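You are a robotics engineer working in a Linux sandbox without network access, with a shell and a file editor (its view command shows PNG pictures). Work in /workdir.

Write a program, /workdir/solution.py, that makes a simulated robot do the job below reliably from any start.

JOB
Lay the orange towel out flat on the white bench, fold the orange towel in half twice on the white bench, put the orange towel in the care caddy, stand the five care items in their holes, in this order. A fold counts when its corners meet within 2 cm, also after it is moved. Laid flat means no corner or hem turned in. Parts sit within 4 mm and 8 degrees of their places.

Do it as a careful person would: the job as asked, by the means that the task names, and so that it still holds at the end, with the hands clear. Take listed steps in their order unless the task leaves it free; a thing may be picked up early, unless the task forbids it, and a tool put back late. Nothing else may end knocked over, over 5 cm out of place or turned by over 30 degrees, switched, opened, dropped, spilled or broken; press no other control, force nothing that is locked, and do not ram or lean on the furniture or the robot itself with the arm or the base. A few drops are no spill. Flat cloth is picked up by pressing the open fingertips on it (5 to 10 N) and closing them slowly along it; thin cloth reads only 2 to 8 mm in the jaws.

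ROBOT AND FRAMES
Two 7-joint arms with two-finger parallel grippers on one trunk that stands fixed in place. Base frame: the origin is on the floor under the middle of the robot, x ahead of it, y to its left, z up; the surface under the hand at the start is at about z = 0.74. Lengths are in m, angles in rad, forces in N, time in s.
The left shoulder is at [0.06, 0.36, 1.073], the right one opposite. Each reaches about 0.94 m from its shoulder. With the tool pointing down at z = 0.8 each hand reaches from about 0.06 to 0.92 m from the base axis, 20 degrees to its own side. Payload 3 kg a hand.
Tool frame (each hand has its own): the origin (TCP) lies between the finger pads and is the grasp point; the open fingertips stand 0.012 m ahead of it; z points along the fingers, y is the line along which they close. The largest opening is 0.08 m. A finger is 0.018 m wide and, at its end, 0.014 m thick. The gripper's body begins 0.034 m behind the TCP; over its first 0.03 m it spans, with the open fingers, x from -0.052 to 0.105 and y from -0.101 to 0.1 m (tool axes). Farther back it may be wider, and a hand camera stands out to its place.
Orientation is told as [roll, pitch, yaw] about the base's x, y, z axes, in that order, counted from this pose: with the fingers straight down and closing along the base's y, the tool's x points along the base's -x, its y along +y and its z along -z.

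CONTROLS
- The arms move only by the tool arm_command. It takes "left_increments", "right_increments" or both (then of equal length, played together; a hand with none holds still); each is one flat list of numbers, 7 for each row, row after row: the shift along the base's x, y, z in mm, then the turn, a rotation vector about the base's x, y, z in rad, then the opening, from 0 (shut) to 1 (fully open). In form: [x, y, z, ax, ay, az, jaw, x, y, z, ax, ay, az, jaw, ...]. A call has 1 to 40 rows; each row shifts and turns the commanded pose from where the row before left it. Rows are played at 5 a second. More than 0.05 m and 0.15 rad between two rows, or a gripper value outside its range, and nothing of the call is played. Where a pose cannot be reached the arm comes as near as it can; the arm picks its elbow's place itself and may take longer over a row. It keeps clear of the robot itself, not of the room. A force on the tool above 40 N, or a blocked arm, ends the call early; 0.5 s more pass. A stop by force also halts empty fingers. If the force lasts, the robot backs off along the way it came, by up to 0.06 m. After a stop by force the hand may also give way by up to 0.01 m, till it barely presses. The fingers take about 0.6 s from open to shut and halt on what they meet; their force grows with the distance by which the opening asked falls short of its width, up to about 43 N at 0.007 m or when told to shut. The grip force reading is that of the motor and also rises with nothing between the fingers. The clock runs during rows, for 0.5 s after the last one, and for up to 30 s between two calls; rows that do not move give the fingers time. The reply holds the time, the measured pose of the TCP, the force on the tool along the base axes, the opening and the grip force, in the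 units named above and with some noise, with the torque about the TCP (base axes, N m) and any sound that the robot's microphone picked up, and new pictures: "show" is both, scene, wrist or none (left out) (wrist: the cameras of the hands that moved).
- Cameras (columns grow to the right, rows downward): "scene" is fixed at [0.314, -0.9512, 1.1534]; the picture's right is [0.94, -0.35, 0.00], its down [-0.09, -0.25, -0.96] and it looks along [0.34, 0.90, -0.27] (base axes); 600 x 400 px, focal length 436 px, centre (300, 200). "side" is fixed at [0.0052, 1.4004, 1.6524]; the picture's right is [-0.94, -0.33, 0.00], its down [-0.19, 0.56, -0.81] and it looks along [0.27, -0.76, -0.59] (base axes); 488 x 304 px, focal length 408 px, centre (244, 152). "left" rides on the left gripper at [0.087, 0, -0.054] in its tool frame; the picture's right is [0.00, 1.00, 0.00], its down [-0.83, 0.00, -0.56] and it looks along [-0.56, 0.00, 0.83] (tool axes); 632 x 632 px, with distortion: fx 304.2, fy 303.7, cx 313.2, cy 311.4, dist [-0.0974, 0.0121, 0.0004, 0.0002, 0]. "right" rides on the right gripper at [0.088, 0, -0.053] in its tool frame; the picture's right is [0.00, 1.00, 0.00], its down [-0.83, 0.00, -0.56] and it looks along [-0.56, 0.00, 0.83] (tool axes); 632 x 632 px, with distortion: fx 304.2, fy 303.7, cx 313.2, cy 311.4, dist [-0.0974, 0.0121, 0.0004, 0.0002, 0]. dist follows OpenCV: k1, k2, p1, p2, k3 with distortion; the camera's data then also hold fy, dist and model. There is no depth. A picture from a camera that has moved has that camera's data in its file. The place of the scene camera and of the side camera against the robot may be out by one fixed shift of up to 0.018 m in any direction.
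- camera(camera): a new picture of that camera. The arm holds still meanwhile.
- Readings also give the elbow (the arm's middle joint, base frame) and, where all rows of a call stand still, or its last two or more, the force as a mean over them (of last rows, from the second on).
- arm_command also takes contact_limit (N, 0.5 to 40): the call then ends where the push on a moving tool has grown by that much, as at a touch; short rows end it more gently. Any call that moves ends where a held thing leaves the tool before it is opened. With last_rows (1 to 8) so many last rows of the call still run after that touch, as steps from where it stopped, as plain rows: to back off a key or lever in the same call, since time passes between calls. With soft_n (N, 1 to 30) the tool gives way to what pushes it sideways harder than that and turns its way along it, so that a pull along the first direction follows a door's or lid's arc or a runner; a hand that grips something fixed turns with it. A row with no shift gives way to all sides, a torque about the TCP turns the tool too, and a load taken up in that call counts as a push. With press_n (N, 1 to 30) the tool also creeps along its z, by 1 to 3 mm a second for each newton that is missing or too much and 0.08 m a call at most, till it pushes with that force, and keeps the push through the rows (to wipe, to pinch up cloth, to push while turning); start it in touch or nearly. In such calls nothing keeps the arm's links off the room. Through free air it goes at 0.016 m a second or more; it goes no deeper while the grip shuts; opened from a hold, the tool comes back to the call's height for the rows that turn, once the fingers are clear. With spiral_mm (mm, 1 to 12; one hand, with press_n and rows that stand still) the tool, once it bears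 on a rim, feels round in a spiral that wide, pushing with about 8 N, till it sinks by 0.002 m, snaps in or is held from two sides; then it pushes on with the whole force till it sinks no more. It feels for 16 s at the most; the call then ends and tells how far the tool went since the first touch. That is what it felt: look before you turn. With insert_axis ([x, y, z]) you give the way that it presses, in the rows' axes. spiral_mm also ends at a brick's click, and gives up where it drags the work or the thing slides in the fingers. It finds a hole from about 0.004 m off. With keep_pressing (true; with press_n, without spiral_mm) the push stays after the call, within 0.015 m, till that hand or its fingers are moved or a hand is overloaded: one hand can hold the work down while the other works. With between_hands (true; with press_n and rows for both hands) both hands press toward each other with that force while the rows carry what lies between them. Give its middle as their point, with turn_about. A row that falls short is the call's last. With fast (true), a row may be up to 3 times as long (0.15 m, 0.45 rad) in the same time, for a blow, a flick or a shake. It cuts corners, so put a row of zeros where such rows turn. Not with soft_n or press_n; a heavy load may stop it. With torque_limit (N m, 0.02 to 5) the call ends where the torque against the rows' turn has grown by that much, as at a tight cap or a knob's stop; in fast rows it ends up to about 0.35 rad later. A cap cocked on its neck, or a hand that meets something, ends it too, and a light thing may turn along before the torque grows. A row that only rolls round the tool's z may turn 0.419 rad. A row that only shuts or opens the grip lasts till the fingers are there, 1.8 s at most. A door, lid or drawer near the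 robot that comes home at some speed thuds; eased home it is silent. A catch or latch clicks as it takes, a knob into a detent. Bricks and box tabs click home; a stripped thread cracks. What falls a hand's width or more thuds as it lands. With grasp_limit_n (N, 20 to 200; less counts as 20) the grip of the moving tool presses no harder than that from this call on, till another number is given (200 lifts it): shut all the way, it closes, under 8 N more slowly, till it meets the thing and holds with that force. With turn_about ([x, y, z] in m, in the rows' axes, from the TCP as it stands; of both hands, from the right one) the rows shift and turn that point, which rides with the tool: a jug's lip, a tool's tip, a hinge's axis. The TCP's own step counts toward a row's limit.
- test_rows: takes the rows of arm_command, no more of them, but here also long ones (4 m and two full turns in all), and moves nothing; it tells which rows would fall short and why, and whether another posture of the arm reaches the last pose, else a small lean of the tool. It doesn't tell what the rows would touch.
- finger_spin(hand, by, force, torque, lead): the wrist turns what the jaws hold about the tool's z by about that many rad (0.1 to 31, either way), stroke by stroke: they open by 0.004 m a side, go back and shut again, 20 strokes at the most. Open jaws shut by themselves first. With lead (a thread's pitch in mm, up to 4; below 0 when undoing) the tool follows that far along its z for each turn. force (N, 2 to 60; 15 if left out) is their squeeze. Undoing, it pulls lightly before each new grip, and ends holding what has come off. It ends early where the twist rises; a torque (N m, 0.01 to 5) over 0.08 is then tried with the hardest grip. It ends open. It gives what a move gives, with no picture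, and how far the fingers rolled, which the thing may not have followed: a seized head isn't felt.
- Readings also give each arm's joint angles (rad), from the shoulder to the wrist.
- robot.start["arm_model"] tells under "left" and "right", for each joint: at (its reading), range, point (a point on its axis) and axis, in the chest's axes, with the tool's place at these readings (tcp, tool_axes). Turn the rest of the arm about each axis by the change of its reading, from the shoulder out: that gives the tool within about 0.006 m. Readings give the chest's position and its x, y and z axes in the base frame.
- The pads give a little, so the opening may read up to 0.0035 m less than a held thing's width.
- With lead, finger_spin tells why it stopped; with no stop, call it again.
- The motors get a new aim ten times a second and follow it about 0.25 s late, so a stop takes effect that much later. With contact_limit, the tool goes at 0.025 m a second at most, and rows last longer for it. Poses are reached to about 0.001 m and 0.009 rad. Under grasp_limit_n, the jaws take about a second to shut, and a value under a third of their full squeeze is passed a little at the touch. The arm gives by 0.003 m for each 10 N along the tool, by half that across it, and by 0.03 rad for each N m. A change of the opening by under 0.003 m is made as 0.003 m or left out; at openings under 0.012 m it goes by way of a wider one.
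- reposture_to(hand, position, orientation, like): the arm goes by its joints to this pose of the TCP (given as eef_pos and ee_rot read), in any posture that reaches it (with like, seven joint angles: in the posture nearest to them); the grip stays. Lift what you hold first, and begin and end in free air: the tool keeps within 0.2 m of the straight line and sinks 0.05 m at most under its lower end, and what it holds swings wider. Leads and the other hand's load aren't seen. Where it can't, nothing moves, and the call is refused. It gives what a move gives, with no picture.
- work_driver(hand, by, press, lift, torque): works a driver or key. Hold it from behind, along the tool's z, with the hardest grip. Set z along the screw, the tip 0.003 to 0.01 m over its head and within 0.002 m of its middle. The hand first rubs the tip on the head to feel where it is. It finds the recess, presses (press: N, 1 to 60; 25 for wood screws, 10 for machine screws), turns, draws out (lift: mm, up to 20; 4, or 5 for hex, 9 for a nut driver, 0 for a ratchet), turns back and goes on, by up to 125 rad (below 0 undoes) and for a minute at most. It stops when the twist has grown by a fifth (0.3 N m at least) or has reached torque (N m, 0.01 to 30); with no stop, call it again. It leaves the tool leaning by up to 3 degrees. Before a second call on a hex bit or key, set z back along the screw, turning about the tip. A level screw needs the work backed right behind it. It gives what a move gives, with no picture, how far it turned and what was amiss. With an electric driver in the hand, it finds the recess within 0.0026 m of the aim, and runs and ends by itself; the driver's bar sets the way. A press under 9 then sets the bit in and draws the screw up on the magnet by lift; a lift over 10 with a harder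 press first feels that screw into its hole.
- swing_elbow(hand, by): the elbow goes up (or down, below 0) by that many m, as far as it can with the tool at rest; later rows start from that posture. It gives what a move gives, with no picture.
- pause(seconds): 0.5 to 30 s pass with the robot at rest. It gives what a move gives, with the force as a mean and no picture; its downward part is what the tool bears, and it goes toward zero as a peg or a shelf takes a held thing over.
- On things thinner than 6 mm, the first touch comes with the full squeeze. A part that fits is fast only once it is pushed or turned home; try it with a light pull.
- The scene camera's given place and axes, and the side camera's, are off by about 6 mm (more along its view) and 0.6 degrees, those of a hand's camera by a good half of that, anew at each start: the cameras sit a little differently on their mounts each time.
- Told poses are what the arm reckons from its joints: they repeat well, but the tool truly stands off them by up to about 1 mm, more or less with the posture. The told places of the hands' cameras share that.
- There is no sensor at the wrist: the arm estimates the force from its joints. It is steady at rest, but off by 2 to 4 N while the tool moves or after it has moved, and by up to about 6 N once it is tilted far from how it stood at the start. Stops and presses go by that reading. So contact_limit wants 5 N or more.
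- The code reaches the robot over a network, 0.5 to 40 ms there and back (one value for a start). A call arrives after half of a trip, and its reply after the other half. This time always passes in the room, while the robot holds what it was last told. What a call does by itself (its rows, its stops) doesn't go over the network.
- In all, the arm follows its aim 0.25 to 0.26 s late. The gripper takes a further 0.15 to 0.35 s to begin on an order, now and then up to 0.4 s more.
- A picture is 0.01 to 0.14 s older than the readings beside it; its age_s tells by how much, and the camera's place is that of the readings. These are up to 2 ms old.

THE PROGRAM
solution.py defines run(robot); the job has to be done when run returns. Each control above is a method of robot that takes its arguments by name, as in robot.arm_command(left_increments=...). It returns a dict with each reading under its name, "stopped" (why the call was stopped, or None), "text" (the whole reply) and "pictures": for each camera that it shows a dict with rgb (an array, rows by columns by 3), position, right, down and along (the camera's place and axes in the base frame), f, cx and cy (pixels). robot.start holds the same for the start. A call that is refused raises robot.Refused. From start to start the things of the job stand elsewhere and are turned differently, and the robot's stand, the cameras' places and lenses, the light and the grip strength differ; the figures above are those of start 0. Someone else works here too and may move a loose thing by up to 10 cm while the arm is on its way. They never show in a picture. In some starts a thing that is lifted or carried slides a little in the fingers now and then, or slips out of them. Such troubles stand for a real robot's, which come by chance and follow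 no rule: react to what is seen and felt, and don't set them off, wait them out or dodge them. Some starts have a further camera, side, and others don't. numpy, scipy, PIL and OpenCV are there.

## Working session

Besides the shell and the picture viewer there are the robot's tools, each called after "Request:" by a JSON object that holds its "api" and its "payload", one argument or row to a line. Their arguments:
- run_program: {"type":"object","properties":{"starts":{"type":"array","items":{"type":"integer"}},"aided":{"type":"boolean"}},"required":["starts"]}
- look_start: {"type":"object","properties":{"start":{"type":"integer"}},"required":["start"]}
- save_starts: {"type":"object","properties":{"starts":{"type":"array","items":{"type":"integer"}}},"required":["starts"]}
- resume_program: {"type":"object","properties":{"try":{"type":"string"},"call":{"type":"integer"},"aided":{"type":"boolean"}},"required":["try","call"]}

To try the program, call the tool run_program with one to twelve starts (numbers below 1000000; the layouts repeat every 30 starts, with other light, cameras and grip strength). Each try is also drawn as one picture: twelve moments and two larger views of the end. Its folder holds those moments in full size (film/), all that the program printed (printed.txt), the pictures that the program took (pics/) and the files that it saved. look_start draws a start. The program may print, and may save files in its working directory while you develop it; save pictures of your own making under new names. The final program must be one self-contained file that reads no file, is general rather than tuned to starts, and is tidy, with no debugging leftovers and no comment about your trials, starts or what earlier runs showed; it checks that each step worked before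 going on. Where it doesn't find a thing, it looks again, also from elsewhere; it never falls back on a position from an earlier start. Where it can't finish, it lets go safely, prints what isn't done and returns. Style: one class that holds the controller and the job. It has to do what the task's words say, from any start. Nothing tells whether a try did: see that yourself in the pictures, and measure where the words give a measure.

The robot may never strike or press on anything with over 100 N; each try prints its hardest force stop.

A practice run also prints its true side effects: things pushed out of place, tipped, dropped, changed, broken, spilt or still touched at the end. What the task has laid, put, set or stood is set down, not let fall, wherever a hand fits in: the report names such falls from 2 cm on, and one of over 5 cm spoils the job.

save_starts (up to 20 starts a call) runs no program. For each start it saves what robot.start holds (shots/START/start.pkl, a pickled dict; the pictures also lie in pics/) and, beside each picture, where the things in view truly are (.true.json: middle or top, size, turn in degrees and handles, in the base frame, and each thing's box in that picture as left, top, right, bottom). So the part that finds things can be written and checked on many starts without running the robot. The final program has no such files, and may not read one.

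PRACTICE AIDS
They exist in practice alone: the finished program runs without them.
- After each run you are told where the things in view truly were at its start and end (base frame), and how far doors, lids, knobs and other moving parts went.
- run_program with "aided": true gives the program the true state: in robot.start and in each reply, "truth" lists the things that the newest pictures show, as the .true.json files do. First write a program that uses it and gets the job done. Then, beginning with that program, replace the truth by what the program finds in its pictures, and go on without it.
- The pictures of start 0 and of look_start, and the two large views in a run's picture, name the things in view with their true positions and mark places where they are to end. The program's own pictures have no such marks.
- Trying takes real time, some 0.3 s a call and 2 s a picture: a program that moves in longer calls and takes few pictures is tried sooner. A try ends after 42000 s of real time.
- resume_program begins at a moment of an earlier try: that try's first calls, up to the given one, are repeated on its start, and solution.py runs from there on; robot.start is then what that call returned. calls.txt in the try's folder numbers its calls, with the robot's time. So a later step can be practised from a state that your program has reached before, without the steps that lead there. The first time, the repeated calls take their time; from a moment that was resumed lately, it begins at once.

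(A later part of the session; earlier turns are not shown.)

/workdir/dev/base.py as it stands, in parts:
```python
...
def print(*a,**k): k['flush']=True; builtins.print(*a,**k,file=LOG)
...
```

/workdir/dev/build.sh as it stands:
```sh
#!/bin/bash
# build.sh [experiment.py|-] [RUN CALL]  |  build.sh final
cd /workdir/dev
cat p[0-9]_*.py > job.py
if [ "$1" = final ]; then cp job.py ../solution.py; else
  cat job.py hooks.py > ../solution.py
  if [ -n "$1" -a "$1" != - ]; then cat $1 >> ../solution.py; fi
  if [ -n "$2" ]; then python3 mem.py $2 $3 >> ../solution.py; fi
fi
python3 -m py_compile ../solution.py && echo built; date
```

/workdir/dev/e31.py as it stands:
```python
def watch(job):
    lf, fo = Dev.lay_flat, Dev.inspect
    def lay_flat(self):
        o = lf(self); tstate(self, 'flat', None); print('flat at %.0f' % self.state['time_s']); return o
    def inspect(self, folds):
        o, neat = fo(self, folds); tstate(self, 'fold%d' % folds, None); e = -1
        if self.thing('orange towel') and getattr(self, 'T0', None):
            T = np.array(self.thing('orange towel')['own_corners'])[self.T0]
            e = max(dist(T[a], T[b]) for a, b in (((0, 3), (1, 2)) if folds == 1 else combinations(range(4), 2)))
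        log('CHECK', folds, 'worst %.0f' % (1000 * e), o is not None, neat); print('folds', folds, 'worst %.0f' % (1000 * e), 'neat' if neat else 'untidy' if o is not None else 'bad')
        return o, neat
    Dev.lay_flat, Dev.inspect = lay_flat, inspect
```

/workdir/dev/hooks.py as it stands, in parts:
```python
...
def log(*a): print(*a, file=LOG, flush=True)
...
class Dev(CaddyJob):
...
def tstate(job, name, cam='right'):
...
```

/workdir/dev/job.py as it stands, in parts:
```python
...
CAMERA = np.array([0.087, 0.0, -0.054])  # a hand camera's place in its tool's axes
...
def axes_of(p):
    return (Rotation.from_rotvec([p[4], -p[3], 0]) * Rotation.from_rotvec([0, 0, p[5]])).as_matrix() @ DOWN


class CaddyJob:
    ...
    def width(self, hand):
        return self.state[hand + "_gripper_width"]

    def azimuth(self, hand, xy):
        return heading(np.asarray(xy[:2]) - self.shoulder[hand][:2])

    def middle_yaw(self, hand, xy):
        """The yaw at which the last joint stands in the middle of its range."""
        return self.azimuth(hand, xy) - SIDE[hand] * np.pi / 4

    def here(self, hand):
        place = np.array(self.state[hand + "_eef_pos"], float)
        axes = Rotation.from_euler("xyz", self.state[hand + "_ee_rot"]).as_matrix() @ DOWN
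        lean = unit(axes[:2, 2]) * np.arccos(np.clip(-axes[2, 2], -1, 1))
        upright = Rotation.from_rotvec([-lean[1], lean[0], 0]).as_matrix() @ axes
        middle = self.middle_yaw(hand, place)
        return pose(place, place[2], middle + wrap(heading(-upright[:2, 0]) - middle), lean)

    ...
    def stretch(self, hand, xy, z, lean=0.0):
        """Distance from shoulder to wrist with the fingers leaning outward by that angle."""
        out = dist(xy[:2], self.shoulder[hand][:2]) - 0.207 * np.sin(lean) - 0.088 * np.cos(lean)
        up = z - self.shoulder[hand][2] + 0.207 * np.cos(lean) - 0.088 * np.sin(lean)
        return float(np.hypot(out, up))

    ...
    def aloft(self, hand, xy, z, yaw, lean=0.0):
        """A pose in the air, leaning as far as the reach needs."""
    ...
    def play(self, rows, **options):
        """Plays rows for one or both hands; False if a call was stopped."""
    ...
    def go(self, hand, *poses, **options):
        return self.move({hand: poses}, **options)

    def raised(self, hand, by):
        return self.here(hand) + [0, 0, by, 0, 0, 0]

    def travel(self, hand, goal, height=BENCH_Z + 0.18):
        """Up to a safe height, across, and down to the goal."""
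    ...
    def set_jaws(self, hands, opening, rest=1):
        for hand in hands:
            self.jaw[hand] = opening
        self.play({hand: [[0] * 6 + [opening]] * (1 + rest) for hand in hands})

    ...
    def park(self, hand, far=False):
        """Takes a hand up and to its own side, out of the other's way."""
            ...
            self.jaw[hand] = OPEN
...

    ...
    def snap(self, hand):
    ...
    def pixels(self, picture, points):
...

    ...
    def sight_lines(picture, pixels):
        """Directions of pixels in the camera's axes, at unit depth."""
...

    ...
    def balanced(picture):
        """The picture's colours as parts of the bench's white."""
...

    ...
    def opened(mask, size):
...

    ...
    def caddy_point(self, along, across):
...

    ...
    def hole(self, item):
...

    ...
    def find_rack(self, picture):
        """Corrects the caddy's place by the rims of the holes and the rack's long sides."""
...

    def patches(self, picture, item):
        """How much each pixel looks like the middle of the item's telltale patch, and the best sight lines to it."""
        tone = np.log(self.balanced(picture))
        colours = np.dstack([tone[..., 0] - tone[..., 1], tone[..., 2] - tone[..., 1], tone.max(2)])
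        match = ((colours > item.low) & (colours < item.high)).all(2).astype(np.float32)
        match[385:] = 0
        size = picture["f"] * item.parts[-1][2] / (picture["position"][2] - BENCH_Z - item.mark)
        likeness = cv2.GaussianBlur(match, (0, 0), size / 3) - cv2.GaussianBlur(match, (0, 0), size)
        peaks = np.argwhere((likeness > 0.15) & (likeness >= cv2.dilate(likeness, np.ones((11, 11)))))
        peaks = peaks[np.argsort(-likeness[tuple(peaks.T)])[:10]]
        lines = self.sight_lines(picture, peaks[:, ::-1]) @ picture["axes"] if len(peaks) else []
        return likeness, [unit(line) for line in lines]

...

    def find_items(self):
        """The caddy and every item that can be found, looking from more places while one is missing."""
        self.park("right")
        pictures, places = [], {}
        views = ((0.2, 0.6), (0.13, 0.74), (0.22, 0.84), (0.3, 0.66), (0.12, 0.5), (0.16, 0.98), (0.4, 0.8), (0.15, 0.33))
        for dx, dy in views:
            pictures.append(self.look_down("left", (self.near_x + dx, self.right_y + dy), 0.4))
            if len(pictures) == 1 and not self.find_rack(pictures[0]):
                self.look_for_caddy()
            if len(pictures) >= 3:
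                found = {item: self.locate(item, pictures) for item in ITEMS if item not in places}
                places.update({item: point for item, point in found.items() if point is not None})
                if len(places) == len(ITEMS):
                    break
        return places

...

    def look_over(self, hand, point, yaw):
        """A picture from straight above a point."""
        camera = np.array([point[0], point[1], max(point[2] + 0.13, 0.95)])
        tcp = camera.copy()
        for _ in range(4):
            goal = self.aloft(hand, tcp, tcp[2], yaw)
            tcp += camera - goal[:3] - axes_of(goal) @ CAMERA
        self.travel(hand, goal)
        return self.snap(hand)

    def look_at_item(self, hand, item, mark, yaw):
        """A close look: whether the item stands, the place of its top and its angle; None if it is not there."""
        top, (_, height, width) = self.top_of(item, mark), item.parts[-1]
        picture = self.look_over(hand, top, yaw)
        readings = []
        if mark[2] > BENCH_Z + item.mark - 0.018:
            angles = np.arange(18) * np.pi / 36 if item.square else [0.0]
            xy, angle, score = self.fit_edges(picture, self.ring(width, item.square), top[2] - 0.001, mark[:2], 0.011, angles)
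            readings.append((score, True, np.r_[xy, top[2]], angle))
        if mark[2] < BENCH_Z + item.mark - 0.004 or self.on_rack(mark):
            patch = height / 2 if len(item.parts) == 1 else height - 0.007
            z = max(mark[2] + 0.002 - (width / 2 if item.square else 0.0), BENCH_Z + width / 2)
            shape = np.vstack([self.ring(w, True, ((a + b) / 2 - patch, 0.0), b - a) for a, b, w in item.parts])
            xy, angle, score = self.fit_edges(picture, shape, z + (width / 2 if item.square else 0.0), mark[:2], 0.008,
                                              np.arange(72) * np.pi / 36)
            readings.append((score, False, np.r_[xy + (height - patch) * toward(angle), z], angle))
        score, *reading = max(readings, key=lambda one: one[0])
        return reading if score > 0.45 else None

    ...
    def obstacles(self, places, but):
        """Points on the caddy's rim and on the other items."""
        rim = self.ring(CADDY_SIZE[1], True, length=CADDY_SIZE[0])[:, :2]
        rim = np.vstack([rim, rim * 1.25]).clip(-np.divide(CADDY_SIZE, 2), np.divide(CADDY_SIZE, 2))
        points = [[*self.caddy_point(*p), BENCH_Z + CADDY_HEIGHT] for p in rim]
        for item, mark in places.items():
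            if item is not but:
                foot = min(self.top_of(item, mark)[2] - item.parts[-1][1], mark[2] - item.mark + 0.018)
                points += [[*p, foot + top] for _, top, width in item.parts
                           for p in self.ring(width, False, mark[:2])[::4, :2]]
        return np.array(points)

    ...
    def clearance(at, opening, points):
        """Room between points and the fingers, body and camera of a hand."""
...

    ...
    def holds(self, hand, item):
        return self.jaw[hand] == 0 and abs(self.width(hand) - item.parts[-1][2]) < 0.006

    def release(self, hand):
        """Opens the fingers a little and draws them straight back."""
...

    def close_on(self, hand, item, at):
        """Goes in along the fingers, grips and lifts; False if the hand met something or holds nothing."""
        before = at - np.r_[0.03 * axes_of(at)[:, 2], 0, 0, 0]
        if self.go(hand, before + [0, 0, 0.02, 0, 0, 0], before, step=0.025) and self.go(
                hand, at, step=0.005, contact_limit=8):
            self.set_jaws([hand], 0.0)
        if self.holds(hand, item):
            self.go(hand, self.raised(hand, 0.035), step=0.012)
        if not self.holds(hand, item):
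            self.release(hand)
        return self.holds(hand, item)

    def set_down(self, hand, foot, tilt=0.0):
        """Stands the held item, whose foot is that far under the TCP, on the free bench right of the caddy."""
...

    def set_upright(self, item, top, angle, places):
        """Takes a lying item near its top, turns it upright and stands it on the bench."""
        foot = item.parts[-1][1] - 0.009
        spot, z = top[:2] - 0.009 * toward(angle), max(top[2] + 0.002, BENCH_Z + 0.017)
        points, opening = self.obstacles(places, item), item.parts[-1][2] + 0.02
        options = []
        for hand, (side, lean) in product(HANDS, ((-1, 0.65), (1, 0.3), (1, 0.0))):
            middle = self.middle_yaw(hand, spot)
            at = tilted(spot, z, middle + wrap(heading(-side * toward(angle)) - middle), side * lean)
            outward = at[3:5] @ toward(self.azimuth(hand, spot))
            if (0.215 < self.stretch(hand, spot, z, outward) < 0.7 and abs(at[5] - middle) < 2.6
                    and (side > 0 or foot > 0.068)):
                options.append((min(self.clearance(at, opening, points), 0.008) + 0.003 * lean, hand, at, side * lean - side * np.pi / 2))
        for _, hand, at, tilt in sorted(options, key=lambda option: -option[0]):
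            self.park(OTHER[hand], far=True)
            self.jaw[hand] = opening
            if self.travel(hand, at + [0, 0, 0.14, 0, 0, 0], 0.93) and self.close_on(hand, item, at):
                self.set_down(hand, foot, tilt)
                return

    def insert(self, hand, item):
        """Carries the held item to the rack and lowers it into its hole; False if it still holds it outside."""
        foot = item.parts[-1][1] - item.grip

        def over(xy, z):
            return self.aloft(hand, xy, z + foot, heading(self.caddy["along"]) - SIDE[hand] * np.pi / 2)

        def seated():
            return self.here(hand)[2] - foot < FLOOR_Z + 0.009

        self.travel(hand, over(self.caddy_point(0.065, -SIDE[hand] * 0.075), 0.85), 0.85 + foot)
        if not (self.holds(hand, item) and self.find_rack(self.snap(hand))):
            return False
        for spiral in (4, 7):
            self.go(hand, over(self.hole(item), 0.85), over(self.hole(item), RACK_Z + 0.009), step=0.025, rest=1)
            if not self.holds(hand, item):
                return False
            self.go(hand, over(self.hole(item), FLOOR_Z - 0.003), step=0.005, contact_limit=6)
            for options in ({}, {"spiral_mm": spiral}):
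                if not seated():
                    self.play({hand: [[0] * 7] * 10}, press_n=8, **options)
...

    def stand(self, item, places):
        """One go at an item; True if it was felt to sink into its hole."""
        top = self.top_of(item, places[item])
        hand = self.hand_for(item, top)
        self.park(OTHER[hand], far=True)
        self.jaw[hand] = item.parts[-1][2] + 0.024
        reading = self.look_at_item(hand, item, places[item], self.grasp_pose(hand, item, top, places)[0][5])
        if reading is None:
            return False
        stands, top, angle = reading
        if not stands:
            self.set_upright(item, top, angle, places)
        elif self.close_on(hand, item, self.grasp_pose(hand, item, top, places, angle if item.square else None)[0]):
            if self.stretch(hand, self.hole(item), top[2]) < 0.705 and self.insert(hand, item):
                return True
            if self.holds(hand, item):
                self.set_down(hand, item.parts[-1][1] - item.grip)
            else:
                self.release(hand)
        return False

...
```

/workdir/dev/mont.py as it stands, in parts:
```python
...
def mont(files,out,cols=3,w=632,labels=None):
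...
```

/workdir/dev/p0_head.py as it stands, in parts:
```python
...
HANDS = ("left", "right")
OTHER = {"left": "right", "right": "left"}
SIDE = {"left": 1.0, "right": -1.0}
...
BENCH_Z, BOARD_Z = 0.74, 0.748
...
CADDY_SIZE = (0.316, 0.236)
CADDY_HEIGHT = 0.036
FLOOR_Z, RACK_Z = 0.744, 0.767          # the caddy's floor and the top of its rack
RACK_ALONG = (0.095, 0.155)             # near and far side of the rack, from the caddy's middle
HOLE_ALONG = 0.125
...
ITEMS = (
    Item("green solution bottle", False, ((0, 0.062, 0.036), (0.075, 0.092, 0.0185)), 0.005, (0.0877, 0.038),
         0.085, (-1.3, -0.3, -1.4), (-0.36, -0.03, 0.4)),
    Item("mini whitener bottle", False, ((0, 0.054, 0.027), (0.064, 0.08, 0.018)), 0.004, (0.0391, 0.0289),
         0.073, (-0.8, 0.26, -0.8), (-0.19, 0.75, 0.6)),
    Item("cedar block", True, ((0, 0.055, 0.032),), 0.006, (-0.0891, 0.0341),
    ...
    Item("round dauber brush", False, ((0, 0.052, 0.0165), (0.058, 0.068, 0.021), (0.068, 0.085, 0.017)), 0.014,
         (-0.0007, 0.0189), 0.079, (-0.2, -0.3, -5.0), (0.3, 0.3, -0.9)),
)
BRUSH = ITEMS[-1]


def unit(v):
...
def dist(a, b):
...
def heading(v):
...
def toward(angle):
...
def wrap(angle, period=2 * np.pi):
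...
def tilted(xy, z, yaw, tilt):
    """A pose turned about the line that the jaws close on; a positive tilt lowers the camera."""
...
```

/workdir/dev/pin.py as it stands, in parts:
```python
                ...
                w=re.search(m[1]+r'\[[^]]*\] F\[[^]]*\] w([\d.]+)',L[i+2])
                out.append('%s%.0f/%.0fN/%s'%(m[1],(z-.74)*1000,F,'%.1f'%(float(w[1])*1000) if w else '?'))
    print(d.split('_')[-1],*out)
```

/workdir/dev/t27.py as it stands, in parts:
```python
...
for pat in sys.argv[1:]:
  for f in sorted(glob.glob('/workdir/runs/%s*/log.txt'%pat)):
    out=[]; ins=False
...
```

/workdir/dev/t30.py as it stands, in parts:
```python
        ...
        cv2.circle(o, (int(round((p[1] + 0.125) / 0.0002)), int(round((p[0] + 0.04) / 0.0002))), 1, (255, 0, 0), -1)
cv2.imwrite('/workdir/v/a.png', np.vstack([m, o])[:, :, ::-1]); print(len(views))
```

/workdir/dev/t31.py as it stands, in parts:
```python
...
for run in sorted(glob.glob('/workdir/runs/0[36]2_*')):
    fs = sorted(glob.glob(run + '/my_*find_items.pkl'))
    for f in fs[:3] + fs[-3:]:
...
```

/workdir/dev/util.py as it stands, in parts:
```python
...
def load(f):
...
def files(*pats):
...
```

```bash
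cd /workdir/dev; cp p5_items.py old_p5_v1.txt; python3 - <<'EOF'
s = open('p5_items.py').read()
def sub(a, b):
    global s
    assert s.count(a) == 1, a
    s = s.replace(a, b)
def between(a, b, new):
    global s
    i, j = s.index(a), s.index(b)
    s = s[:i] + new + s[j:]
between("    def patches(self", "    def find_items(self", '''    def coloured(self, picture, low, high):
        """The pixels, clear of the fingers, whose log(red / green), log(blue / green) and log(brightness) lie in a range."""
        tone = np.log(self.balanced(picture))
        colours = np.dstack([tone[..., 0] - tone[..., 1], tone[..., 2] - tone[..., 1], tone.max(2)])
        match = ((colours > low) & (colours < high)).all(2).astype(np.float32)
        match[385:] = 0
        return match

    def patches(self, picture, item):
        """How much each pixel looks like the middle of the item's telltale patch, and the best sight lines to it."""
        match = self.coloured(picture, item.low, item.high)
        size = picture["f"] * item.parts[-1][2] / (picture["position"][2] - BENCH_Z - item.mark)
        likeness = cv2.GaussianBlur(match, (0, 0), size / 3) - cv2.GaussianBlur(match, (0, 0), size)
        peaks = np.argwhere((likeness > 0.15) & (likeness >= cv2.dilate(likeness, np.ones((11, 11)))))
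        peaks = peaks[np.argsort(-likeness[tuple(peaks.T)])[:10]]
        lines = self.sight_lines(picture, peaks[:, ::-1]) @ picture["axes"] if len(peaks) else []
        return likeness, [unit(line) for line in lines]

    def has_handle(self, bristles, woods):
        """Whether two pictures show the brush's wooden handle, running from its bristles to where it can rest."""
        ways = np.array([[*np.cos(slope) * toward(angle), np.sin(slope)] for angle in np.arange(36) * np.pi / 18
                         for slope in (-np.pi / 2, -1.0, -0.5, -0.25, 0.0, 0.25, 0.5)])
        feet = bristles[2] + BRUSH.mark * ways[:, 2]
        ways = ways[(feet > BENCH_Z - 0.012) & (feet < RACK_Z + 0.022)]
        points = bristles + ways[:, None] * np.linspace(0.025, 0.05, 6)[:, None]
        shares = [wood[tuple(self.pixels(picture, points).T[::-1])].mean(0) for picture, wood in woods]
        return bool((np.sort(shares, axis=0)[-2] > 0.8).any())

    def locate(self, item, pictures):
        """The place of the item's telltale patch, where sight lines from two pictures meet; or None."""
        seen = [(picture, *self.patches(picture, item)) for picture in pictures]
        found = []
        for (first, _, lines), (second, _, others) in combinations(seen, 2):
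            for a, b in product(lines, others):
                s, t = np.linalg.lstsq(np.c_[a, -b], second["position"] - first["position"], rcond=None)[0]
                ends = first["position"] + s * a, second["position"] + t * b
                point = np.mean(ends, axis=0)
                if (dist(*ends) < 0.006 and BENCH_Z < point[2] < RACK_Z + item.mark + 0.01
                        and point[0] > self.near_x - 0.03 and point[1] > self.right_y - 0.03):
                    votes = sorted(likeness[tuple(self.pixels(picture, point)[::-1])] for picture, likeness, _ in seen)
                    found.append((sum(votes[-3:]), point))
        points = [point for score, point in sorted(found, key=lambda one: -one[0]) if score > 0.7]
        if item is BRUSH:       # much else is black too, and the bristles hardly show against the rack
            woods = [(picture, self.coloured(picture, *WOOD)) for picture in pictures]
            points = (p for p in points + [np.r_[self.hole(item), FLOOR_Z + item.mark]] if self.has_handle(p, woods))
        return next(iter(points), None)

''')
sub('''        rim = np.vstack([rim, rim * 1.25]).clip(-np.divide(CADDY_SIZE, 2), np.divide(CADDY_SIZE, 2))
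        points = [[*self.caddy_point(*p), BENCH_Z + CADDY_HEIGHT] for p in rim]
''', '''        rim = np.vstack([rim, rim * 1.25]).clip(-np.divide(CADDY_SIZE, 2), np.divide(CADDY_SIZE, 2))
        points = [[*self.caddy_point(*p), BENCH_Z + CADDY_HEIGHT] for p in rim]
        points += [[*self.caddy_point(RACK_ALONG[0], y), RACK_Z] for y in np.linspace(-0.11, 0.11, 12)]
''')
sub('"""Points on the caddy\'s rim and on the other items."""', '"""Points on the caddy\'s rim, on the rack\'s edge and on the other items."""')
sub('''        return self.jaw[hand] == 0 and abs(self.width(hand) - item.parts[-1][2]) < 0.006''',
    '''        return self.jaw[hand] == 0 and any(abs(self.width(hand) - width) < 0.006 for _, _, width in item.parts)''')
sub('''        if self.go(hand, before + [0, 0, 0.02, 0, 0, 0], before, step=0.025) and self.go(
                hand, at, step=0.005, contact_limit=8):
            self.set_jaws([hand], 0.0)
''', '''        if self.go(hand, before + [0, 0, 0.02, 0, 0, 0], before, step=0.025):
            if not self.go(hand, at, step=0.004, contact_limit=7):      # the fingertips may have met what it lies on
                self.go(hand, self.raised(hand, 0.004))
            if dist(self.here(hand)[:3], at[:3]) < 0.012:
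                self.set_jaws([hand], 0.0)
''')
between("    def set_upright(self", "    def stand(self", '''    def set_upright(self, item, top, angle, places):
        """Takes a lying item near its top and stands it on the bench; one that is hemmed in is first carried out."""
        height, points, options = item.parts[-1][1], self.obstacles(places, item), []
        z = max(top[2] + 0.003, BENCH_Z + 0.017)
        # from its top, the side that the camera is on, the lean of the fingers, and whether the item is turned upright
        grasps = [(0.009, -1, 0.65, True)] + [(0.009, 1, lean, True) for lean in (0.3, 0.0) if height > 0.077]
        grasps += [(back, side, 0.0, False) for back in (0.012, 0.04, height - 0.012) for side in (-1, 1)]
        for hand, (back, side, lean, turned) in product(HANDS, grasps):
            spot = top[:2] - back * toward(angle)
            middle = self.middle_yaw(hand, spot)
            at = tilted(spot, z, middle + wrap(heading(-side * toward(angle)) - middle), side * lean)
            opening = max(w for a, b, w in item.parts if a - 0.015 < height - back < b + 0.015) + 0.016
            room = self.clearance(at, opening, points)
            if (room > -0.004 and abs(at[5] - middle) < 2.6
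                    and 0.215 < self.stretch(hand, spot, z, at[3:5] @ toward(self.azimuth(hand, spot))) < 0.7):
                end = (height - back, side * (lean - np.pi / 2)) if turned else (0.02, 0.0)
                options.append((min(room, 0.006) + 0.003 * lean + 0.004 * turned, hand, at, opening, end))
        for _, hand, at, opening, end in sorted(options, key=lambda option: -option[0])[:2]:
            self.park(OTHER[hand], far=True)
            self.jaw[hand] = opening
            if self.travel(hand, at + [0, 0, 0.14, 0, 0, 0], 0.93) and self.close_on(hand, item, at):
                self.set_down(hand, *end)
                return

    def insert(self, hand, item):
        """Carries the held item to the rack and lowers it into its hole; False if it doesn't get it in.

        Where the foot meets the rim it is lifted and tried a little aside: dragged, it would tilt or shift the caddy.
        """
        foot = item.parts[-1][1] - item.grip

        def over(xy, z):
            return self.aloft(hand, xy, z + foot, heading(self.caddy["along"]) - SIDE[hand] * np.pi / 2)

        self.travel(hand, over(self.caddy_point(0.065, -SIDE[hand] * 0.075), 0.85), 0.85 + foot)
        if not (self.holds(hand, item) and self.find_rack(self.snap(hand))):
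            return False
        self.go(hand, over(self.hole(item), 0.85), step=0.025)
        level = RACK_Z + 0.012
        offsets = [(0.0015 * row, 0.0017 * (column + row % 2 / 2)) for row in range(-2, 3) for column in range(-3, 4)]
        for along, across in sorted(offsets, key=lambda offset: np.hypot(1.3 * offset[0], offset[1]))[:23]:
            spot = self.caddy_point(HOLE_ALONG + along, item.hole[0] + across)
            self.go(hand, over(spot, level + 0.004), step=0.025, rest=1)
            if not self.holds(hand, item):
                return False
            self.go(hand, over(spot, FLOOR_Z - 0.004), step=0.003, contact_limit=6)
            level = self.here(hand)[2] - foot
            if level < RACK_Z - 0.008:
                self.play({hand: [[0] * 7] * 10}, press_n=8)
                self.release(hand)
                return True
            self.go(hand, self.raised(hand, 0.004))
        return False

''')
open('p5_items.py', 'w').write(s)
s = open('p0_head.py').read()
sub("(0.3, 0.3, -0.9)),", "(0.3, 0.3, -1.15)),")
sub("BRUSH = ITEMS[-1]\n", "BRUSH = ITEMS[-1]\nWOOD = (0.11, -0.56, -1.1), (0.33, -0.2, 0.4)     # colour range of the brush's handle\n")
open('p0_head.py', 'w').write(s)
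EOF
cat p[0-9]_*.py > job.py; cat > t32.py <<'EOF'
from util import *
import re
which = [i for i in ITEMS if i.name[:2] in sys.argv[1].split(',')]
for run in sorted(sum([glob.glob('/workdir/runs/%s*' % a) for a in sys.argv[2:]], [])):
    fs = sorted(glob.glob(run + '/my_*find_items.pkl')); groups = []
    for f in fs:
        n = int(re.search(r'my_(\d+)', f).group(1))
        if groups and groups[-1][-1][0] == n - 1: groups[-1].append((n, f))
        else: groups.append([(n, f)])
    out = []
    for g in groups:
        ds = [load(f) for _, f in g]; j = ds[-1]['job']; T = {}
        for d in ds: T.update(d['T'])
        for item in which:
            for k in range(3, len(ds) + 1):
                p = j.locate(item, [d['pic'] for d in ds[:k]])
                if p is not None: break
            t = T.get(item.name)
            if p is None: out.append('%d:NONE' % g[0][0])
            elif t:
                e = dist(p[:2], t['centre'][:2]) - abs(np.sin(np.radians(t['tilt']))) * (item.mark - item.parts[-1][1] / 2)
                out.append('%s%.0f/%.0f' % ('%d:BAD' % g[0][0] if abs(e) > 0.008 else '', 1000 * e, 1000 * (p[2] - t['centre'][2] - np.cos(np.radians(t['tilt'])) * (item.mark - item.parts[-1][1] / 2))) + ('' if k == 3 else '(%d)' % k))
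    print(run.split('/')[-1].replace('_start', '/'), *out)
EOF
time python3 t32.py ro 032 062
```

```text
032/100 2/-0 3/-2 2/-1 2/-1 2/-1 2/0
032/113 2/-3 3/-4 4/-3 2/-2 3/-2 3/-4 3/-6 7/-4
032/140 1/-1 2/-2 1/-1 2/-3 2/-3 1/-3 35:NONE 39:NONE 4/-10 47:NONE 3/-8
032/173 2/-2 1/-2 1/-3 1/-2 2/-1 1/-3 5/-8
032/214 2/-4 3/-2 3/-2 3/-2 3/-2 3/-6 3/-5 5/-9 7/-11 2/-4 4/-8
032/232 1/-3 1/-2 2/-2 2/-3 2/-3 31:BAD11/-13
032/262 2/-4 2/-2 2/-4 2/1 2/-3 6/-12
032/305 1/-2 1/-2 1/-3 1/-3 1/-2 31:BAD22/22
062/450 0/-2 1/-3 1/-3 1/-3 0/-2 1/-1 0/-0 81:BAD8/-12
062/451 1/-2 1/0 1/-2 1/-3 1/-1 1/-3 6/-7
062/452 2/-3 3/-1 2/-4 1/-3 2/-3 6/-8
062/453 1/-3 1/-2 1/-3 2/-2 1/-2 66:BAD23/26
062/454 2/-2 2/-5 2/-1 2/-4 2/-4 71:BAD9/-12
062/455 3/-2 3/-4 2/-2 3/-2 1/1 65:BAD288/72 69:BAD289/72 73:BAD288/72 77:BAD288/72 81:NONE 85:BAD288/72
062/456 2/0 2/-2 4/-5 2/-3 2/-2 2/-2 2/-2 2/-2 2/-2 2/-1 1/-1
062/458 1/-2 2/-4 2/-1 1/-3 2/-2 1/-3 68:BAD10/-11
062/463 1/-3 1/-1 1/-1 0/-3 1/-4 71:BAD25/25
062/468 2/-2 2/-2 1/-1 3/-3 3/-2 3/-2 2/-2 8/-9
062/470 2/-0 1/-4 1/-1 1/-0 1/-2 0/-2 73:BAD9/-13
062/472 3/-0 4/-4 3/-1 3/-1 3/-2 1/0
real	0m53.146s
user	0m51.169s
sys	0m2.167s
```

```bash
cd /workdir/dev; cat > t33.py <<'EOF'
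from util import *
ims = []; lab = []
for f in files(*sys.argv[1:]):
    d = load(f); j = d['job']; p = d['pic']
    im = p['rgb'].copy(); m = im.copy() // 2
    m[j.coloured(p, *WOOD) > 0] = (255, 255, 0); m[j.coloured(p, BRUSH.low, BRUSH.high) > 0] = (0, 0, 255)
    like, lines = j.patches(p, BRUSH)
    for l in lines:
        px = j.pixels(p, p['position'] + 0.3 * l); cv2.circle(m, tuple(px.tolist()), 6, (255, 0, 0), 1); cv2.putText(m, '%.2f' % like[px[1], px[0]], tuple((px + 6).tolist()), 0, 0.35, (255, 255, 255))
    ims.append(np.vstack([im[40:400], m[40:400]])[:, :, ::-1])
cv2.imwrite('/workdir/v/a.png', np.hstack(ims))
EOF
python3 t33.py '062_start455/my_06[567]*'
```

```text
(no output)
```

View /workdir/v/a.png

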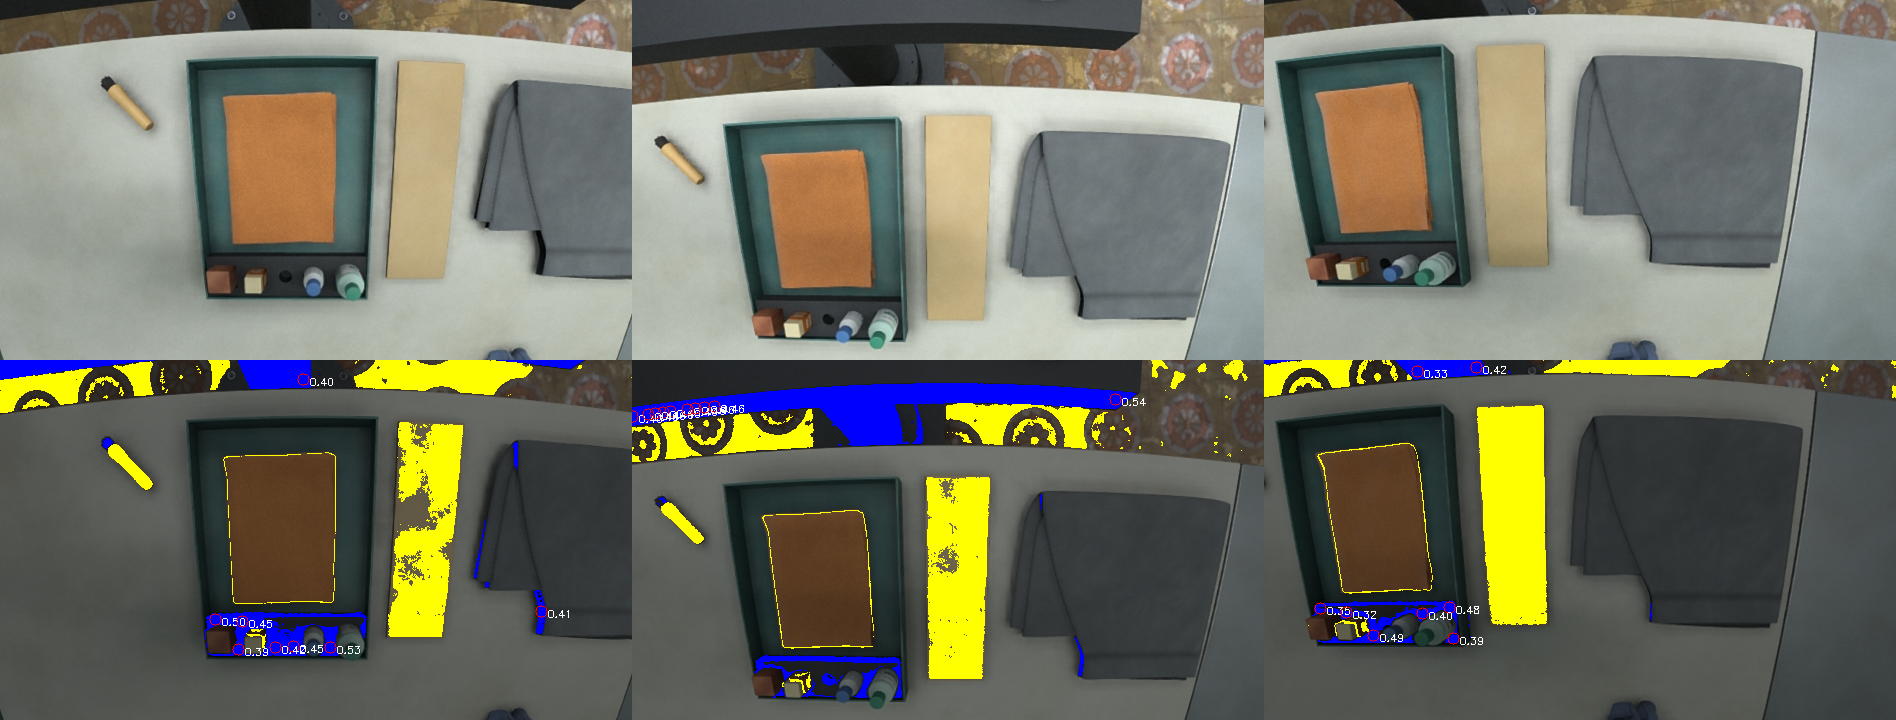

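```bash
cd /workdir/dev; python3 - <<'EOF'
s = open('p5_items.py').read()
def sub(a, b):
    global s
    assert s.count(a) == 1, a
    s = s.replace(a, b)
def between(a, b, new):
    global s
    i, j = s.index(a), s.index(b)
    s = s[:i] + new + s[j:]
between("    def coloured(self", "    def has_handle(self", '''    def coloured(self, picture, low, high):
        """The pixels, clear of the fingers, whose log(red / green), log(blue / green) and log(brightness) lie in a range."""
        tone = np.log(self.balanced(picture))
        colours = np.dstack([tone[..., 0] - tone[..., 1], tone[..., 2] - tone[..., 1], tone.max(2)])
        match = ((colours > low) & (colours < high)).all(2)
        match[385:] = False
        return match

    def wood(self, picture):
        return self.opened(self.coloured(picture, *WOOD), 5)

    def patches(self, picture, item):
        """How much each pixel looks like the middle of the item's telltale patch, and the best sight lines to it."""
        match = self.coloured(picture, item.low, item.high).astype(np.float32)
        size = picture["f"] * item.parts[-1][2] / (picture["position"][2] - BENCH_Z - item.mark)
        likeness = cv2.GaussianBlur(match, (0, 0), size / 3) - cv2.GaussianBlur(match, (0, 0), size)
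        peaks = (likeness > 0.12) & (likeness >= cv2.dilate(likeness, np.ones((11, 11))))
        if item is BRUSH:
            peaks &= cv2.distanceTransform((~self.wood(picture)).astype(np.uint8), cv2.DIST_L2, 3) < 1.2 * size
        peaks = np.argwhere(peaks)[np.argsort(-likeness[peaks])]
        lines = self.sight_lines(picture, peaks[:, ::-1]) @ picture["axes"] if len(peaks) else np.zeros((0, 3))
        spots = picture["position"] + lines * (RACK_Z + item.mark - picture["position"][2]) / lines[:, 2:]
        return likeness, [unit(line) for line in lines[spots[:, 0] > self.near_x - 0.01][:12]]

''')
sub("if score > 0.7]", "if score > (0.4 if item is BRUSH else 0.7)]")
sub("woods = [(picture, self.coloured(picture, *WOOD)) for picture in pictures]", "woods = [(picture, self.wood(picture)) for picture in pictures]")
sub("points + [np.r_[self.hole(item), FLOOR_Z + item.mark]] if", "[np.r_[self.hole(item), FLOOR_Z + item.mark]] + points if")
open('p5_items.py', 'w').write(s)
EOF
cat p[0-9]_*.py > job.py; python3 t32.py ro 032 062
```

```text
032/100 2/-0 3/-2 2/-1 2/-1 2/-1 2/0
032/113 2/-3 3/-4 4/-3 2/-2 3/-2 3/-4 3/-6 4/-1
032/140 1/-1 2/-2 1/-1 2/-3 2/-3 1/-3 35:NONE 4/-9 4/-10 47:NONE 3/-8
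032/173 2/-2 1/-2 1/-3 1/-2 2/-1 1/-3 3/-1
032/214 2/-4 2/-4 3/-2 3/-2 3/-2 3/-6 3/-5 5/-9 7/-11 2/-4 4/-8
032/232 1/-3 1/-2 2/-2 2/-3 2/-3 4/-1
032/262 2/-4 2/-2 2/-4 2/1 2/-3 3/-1
032/305 1/-2 0/-3 1/-1 0/-4 1/-1 2/-1
062/450 0/-4 1/-3 1/-3 1/-3 0/-2 2/-1 0/-0 2/-1
062/451 1/-2 2/-3 1/-1 1/-3 1/-1 1/-3 1/0
062/452 2/-3 3/-1 2/-4 1/-3 2/-3 3/-1
062/453 1/-3 1/-2 1/-3 1/-2 1/-2 3/0
062/454 2/-2 2/-5 3/-4 2/-4 2/-4 1/-0
062/455 4/-5 3/-4 3/-4 3/-3 1/1 5/-10 69:NONE 73:NONE 77:NONE 81:NONE 85:NONE
062/456 1/1 2/-3 4/-5 2/-3 3/-2 2/-2 2/-2 2/1 2/-2 2/-1 1/-1
062/458 1/-2 2/-4 2/-1 1/-3 2/-2 1/-3 3/-1
062/463 1/-3 1/-1 1/-1 0/-2 1/-3 3/-1
062/468 2/-2 2/-2 1/-1 3/-3 3/-2 3/-2 2/-2 1/-1
062/470 2/-0 1/-4 1/-1 1/-0 1/-2 0/-2 2/-1
062/472 3/-0 4/-4 3/-1 3/-1 3/-2 1/0
```

```bash
cd /workdir/dev; sed -i 's/and BENCH_Z < point\[2\] < RACK_Z/and BENCH_Z - 0.012 < point[2] < RACK_Z/; s/mark\[:2\], 0.008,$/mark[:2], 0.011,/' p5_items.py; cat p[0-9]_*.py > job.py; python3 t32.py ro 032_start140 062_start455; python3 t32.py gr,mi,ce,su 032_start1 062_start45 | sed 's/ [0-9]\/-\?[0-9]\b//g'
```

```text
032/140 1/-1 2/-2 1/-1 2/-3 2/-3 1/-3 8/-17 4/-9 4/-10 5/-11 3/-8
062/455 4/-5 3/-4 3/-4 3/-3 1/1 5/-10 69:BAD8/-15 73:BAD9/-16 77:BAD8/-16 81:BAD9/-16 5/-12
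032/100 4/-10
032/113
032/140
032/173
062/450
062/451 69:BAD8/6
062/452
062/453
062/454
062/455 6/-10 5/-10
062/456 -1/5 -1/5 46:BAD12/18(5)(5) 68:BAD-15/20(4) 73:BAD12/62 3/50 1/56 2/51
062/458
```

```bash
cd /workdir/runs; awk '/^> stand mini/{n++} n>=1{print} /^> close_on/{if(n>=1) exit}' 062_start468/log.txt | grep -v "^      #" | grep -v "PIC.*find_items" | cut -c1-150; cd ../dev; python3 - <<'EOF'
from util import *
ims=[];lab=[]
for f in files('062_start468/my_*look_at_item*')[1:4]:
    d=load(f); im=d['pic']['rgb'][:,:,::-1].copy(); t=d['T'].get(ITEMS[1].name); print(t, d['pic']['position'])
    ims.append(im); lab.append(d['name'])
mont(ims,'/workdir/v/a.png',3,420,lab)
EOF
```

```text
> stand mini 
   PIC 52 #287 right look_at_item ([[0.573, 0.227, 0.753], [0.574, 0.219, 0.754], [0.562, 0.229, 0.749], [0.57, 0.226, 0.751]], 0.26)
< fit_edges ([0.347 0.354], 0.0000, 0.2518)
< stand False t=558 #287 real=1279
< fit_edges ([0.621 0.155], 0.0000, 0.7378)
ERRS gree[ 3  1 -5] mini[ 1  1 -2] ceda[ 0  3 -5] sued[1 2 0] roun[ 2  1 -3] CADDY False
> stand mini 
   PIC 56 #297 right look_at_item ([[0.573, 0.227, 0.753], [0.574, 0.219, 0.754], [0.562, 0.229, 0.749], [0.57, 0.226, 0.751]], 0.26)
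< fit_edges ([0.347 0.362], 0.0000, 0.2810)
< stand False t=580 #297 real=1297
< fit_edges ([0.621 0.155], 0.0040, 0.7337)
ERRS gree[ 3  0 -6] mini[ 1  1 -3] ceda[ 1  3 -4] sued[1 1 1] roun[ 3  1 -3] CADDY False
> stand mini 
      TEXT ['right hand out of reach, approached as far as the arm can: row 22 (row 22: the arm would meet the other arm; short by 0.011 m and 0.035 r
   PIC 60 #307 right look_at_item ([[0.573, 0.227, 0.753], [0.574, 0.219, 0.754], [0.562, 0.229, 0.749], [0.57, 0.226, 0.751]], 0.26)
< fit_edges ([0.357 0.349], 0.0000, 0.8241)
> close_on right mini [0.357 0.349 0.823 0.    0.    2.356] 
{'name': 'mini whitener bottle', 'centre': [0.356, 0.349, 0.788], 'size': [0.027, 0.027, 0.08], 'yaw': -90.0, 'tilt': 0, 'foot_top_z': [0.748, 0.828]} [0.3572 0.3482 0.954 ]
{'name': 'mini whitener bottle', 'centre': [0.356, 0.349, 0.788], 'size': [0.027, 0.027, 0.08], 'yaw': -90.0, 'tilt': 0, 'foot_top_z': [0.748, 0.828]} [0.3576 0.3481 0.9552]
{'name': 'mini whitener bottle', 'centre': [0.356, 0.349, 0.788], 'size': [0.027, 0.027, 0.08], 'yaw': -90.0, 'tilt': 0, 'foot_top_z': [0.748, 0.828]} [0.358  0.3368 0.9569]
```

View /workdir/v/a.png

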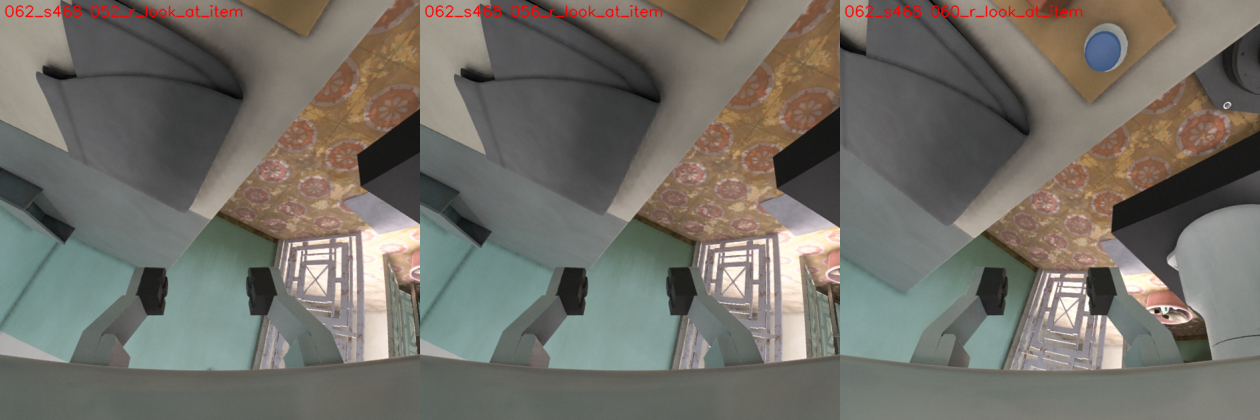

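```bash
cd /workdir/dev; python3 - <<'EOF'
s = open('p5_items.py').read()
def sub(a, b):
    global s
    assert s.count(a) == 1, a
    s = s.replace(a, b)
def between(a, b, new):
    global s
    i, j = s.index(a), s.index(b)
    s = s[:i] + new + s[j:]
between("    def look_over(self", "    def look_at_item(self", '''    def look_over(self, hand, point, yaw):
        """A picture from straight above a point, at about that yaw if the hand needn't lean for it."""
        camera = np.array([point[0], point[1], max(point[2] + 0.13, 0.95)])
        goals = []
        for turn in np.linspace(-2.0, 2.0, 9):
            tcp = camera.copy()
            for _ in range(4):
                goal = self.aloft(hand, tcp, tcp[2], yaw + turn)
                tcp += camera - goal[:3] - axes_of(goal) @ CAMERA
            goals.append((np.linalg.norm(goal[3:5]) + 0.05 * abs(turn), goal))
        self.travel(hand, min(goals, key=lambda pair: pair[0])[1])
        return self.snap(hand)

''')
sub('''        readings = []
''', '''        lines = self.patches(picture, item)[1]
        spots = [picture["position"] + line * (mark[2] - picture["position"][2]) / line[2] for line in lines]
        mark = next((spot for spot in spots if dist(spot, mark) < 0.025), mark)
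        readings = []
''')
open('p5_items.py', 'w').write(s)
EOF
cat p[0-9]_*.py > job.py; cat > t34.py <<'EOF'
from util import *
for run in sorted(sum([glob.glob('/workdir/runs/%s*' % a) for a in sys.argv[1:]], [])):
    out = []
    for f in sorted(glob.glob(run + '/my_*look_at_item.pkl')):
        d = load(f); j = d['job']; p = d['pic']
        c = [(dist(d['T'][i.name]['centre'][:2], p['position'][:2]), i) for i in ITEMS if i.name in d['T']]
        if not c or min(c)[0] > 0.05: continue
        item = min(c)[1]; t = d['T'][item.name]
        j.look_over = lambda *a: p
        mark = np.r_[p['position'][:2] + 0.008, t['foot_top_z'][0] + item.mark - 0.003 if t['tilt'] < 20 or t['tilt'] > 160 else t['centre'][2] - 0.003]
        r = j.look_at_item('left', item, mark, 0.0)
        out.append(item.name[:2] + (':None' if r is None else '%s%.0f' % ('' if r[0] else 'L', 1000 * (dist(r[1][:2], t['centre'][:2]) - (0 if r[0] else item.parts[-1][1] / 2)))))
    print(run.split('/')[-1].replace('_start', '/'), *out)
EOF
python3 t34.py 032 062
cat e31.py > e33.py; cat >> e33.py <<'EOF'
def experiment(job):
    watch(job); rng = np.random.default_rng(int(1e4 * job.here('left')[0]) + int(1e4 * job.here('right')[1])); ins = Dev.insert
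    drops = [ITEMS[k] for k in rng.permutation(4)[:2]] + [BRUSH]
    def insert(self, hand, item):
        if item not in drops: return ins(self, hand, item)
        drops.remove(item); foot = item.parts[-1][1] - item.grip
        self.go(hand, np.r_[self.here(hand)[:2], 0.85 + foot, self.here(hand)[3:]])
        goal = self.aloft(hand, self.caddy_point(0.065, -SIDE[hand] * 0.075), 0.85 + foot, heading(self.caddy["along"]) - SIDE[hand] * np.pi / 2)
        at = self.here(hand); part = rng.uniform(0, 1); n = max(int(dist(at[:2], goal[:2]) / 0.045), 2); d = (goal - at) / n
        self.play({hand: [[*(1000 * d[:3]), 0, 0, float(np.clip(d[5], -.14, .14)), 0 if k < int(part * n) else 0.05] for k in range(n)] + [[0] * 6 + [0.05]] * 8}); self.jaw[hand] = 0.05
        log('DROP', item.name, part); print('drop', item.name[:5], '%.1f' % part)
        return False
    Dev.insert = insert
    job.run()
    tstate(job, 'end', 'left')
EOF
./build.sh e33.py
```

```text
032/100 gr1 mi1 ce1 su1 ro1
032/113 gr0 gr0 mi2 mi1 ce1 su0 ro1
032/140 gr1 mi1 ce1 su1 ro1 ro2 suL-0 suL-1 mi2 mi2
032/173 gr1 mi0 ce1 su1 su0 ro1
032/214 gr1 ce2 su1 ro1 suL0 mi2 mi2 mi1 mi2
032/232 gr1 mi1 ce1 su0 ro1
032/262 gr1 mi1 ce1 su1 ro0
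032/305 gr1 mi1 ce1 su1 ro2
062/450 gr1 gr1 gr1 ce0 su1 ro0
062/451 gr1 mi0 ce0 ce1 su0 ro1
062/452 gr1 mi1 ce1 su1 ro2
062/453 gr1 mi0 ce1 su1 ro1
062/454 gr1 ce1 su1 ro2
062/455 gr1 mi0 ce2 su2 ro2 suL-2 suL-2 suL-2 suL-2 suL-2
062/456 gr1 mi1 mi2 ce2 ce2 ceL-1 ce1 su2 ro2
062/458 gr1 mi2 ce1 su1 su1 ro1
062/463 gr1 mi1 ce1 su1 ro1
062/468 gr1 mi:None mi:None mi1 ce1 su1 ro1
062/470 gr1 mi1 ce1 su1 su0 ro1
062/472 gr2 mi2 ce2 su2 ro2
built
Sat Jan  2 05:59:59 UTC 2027
```

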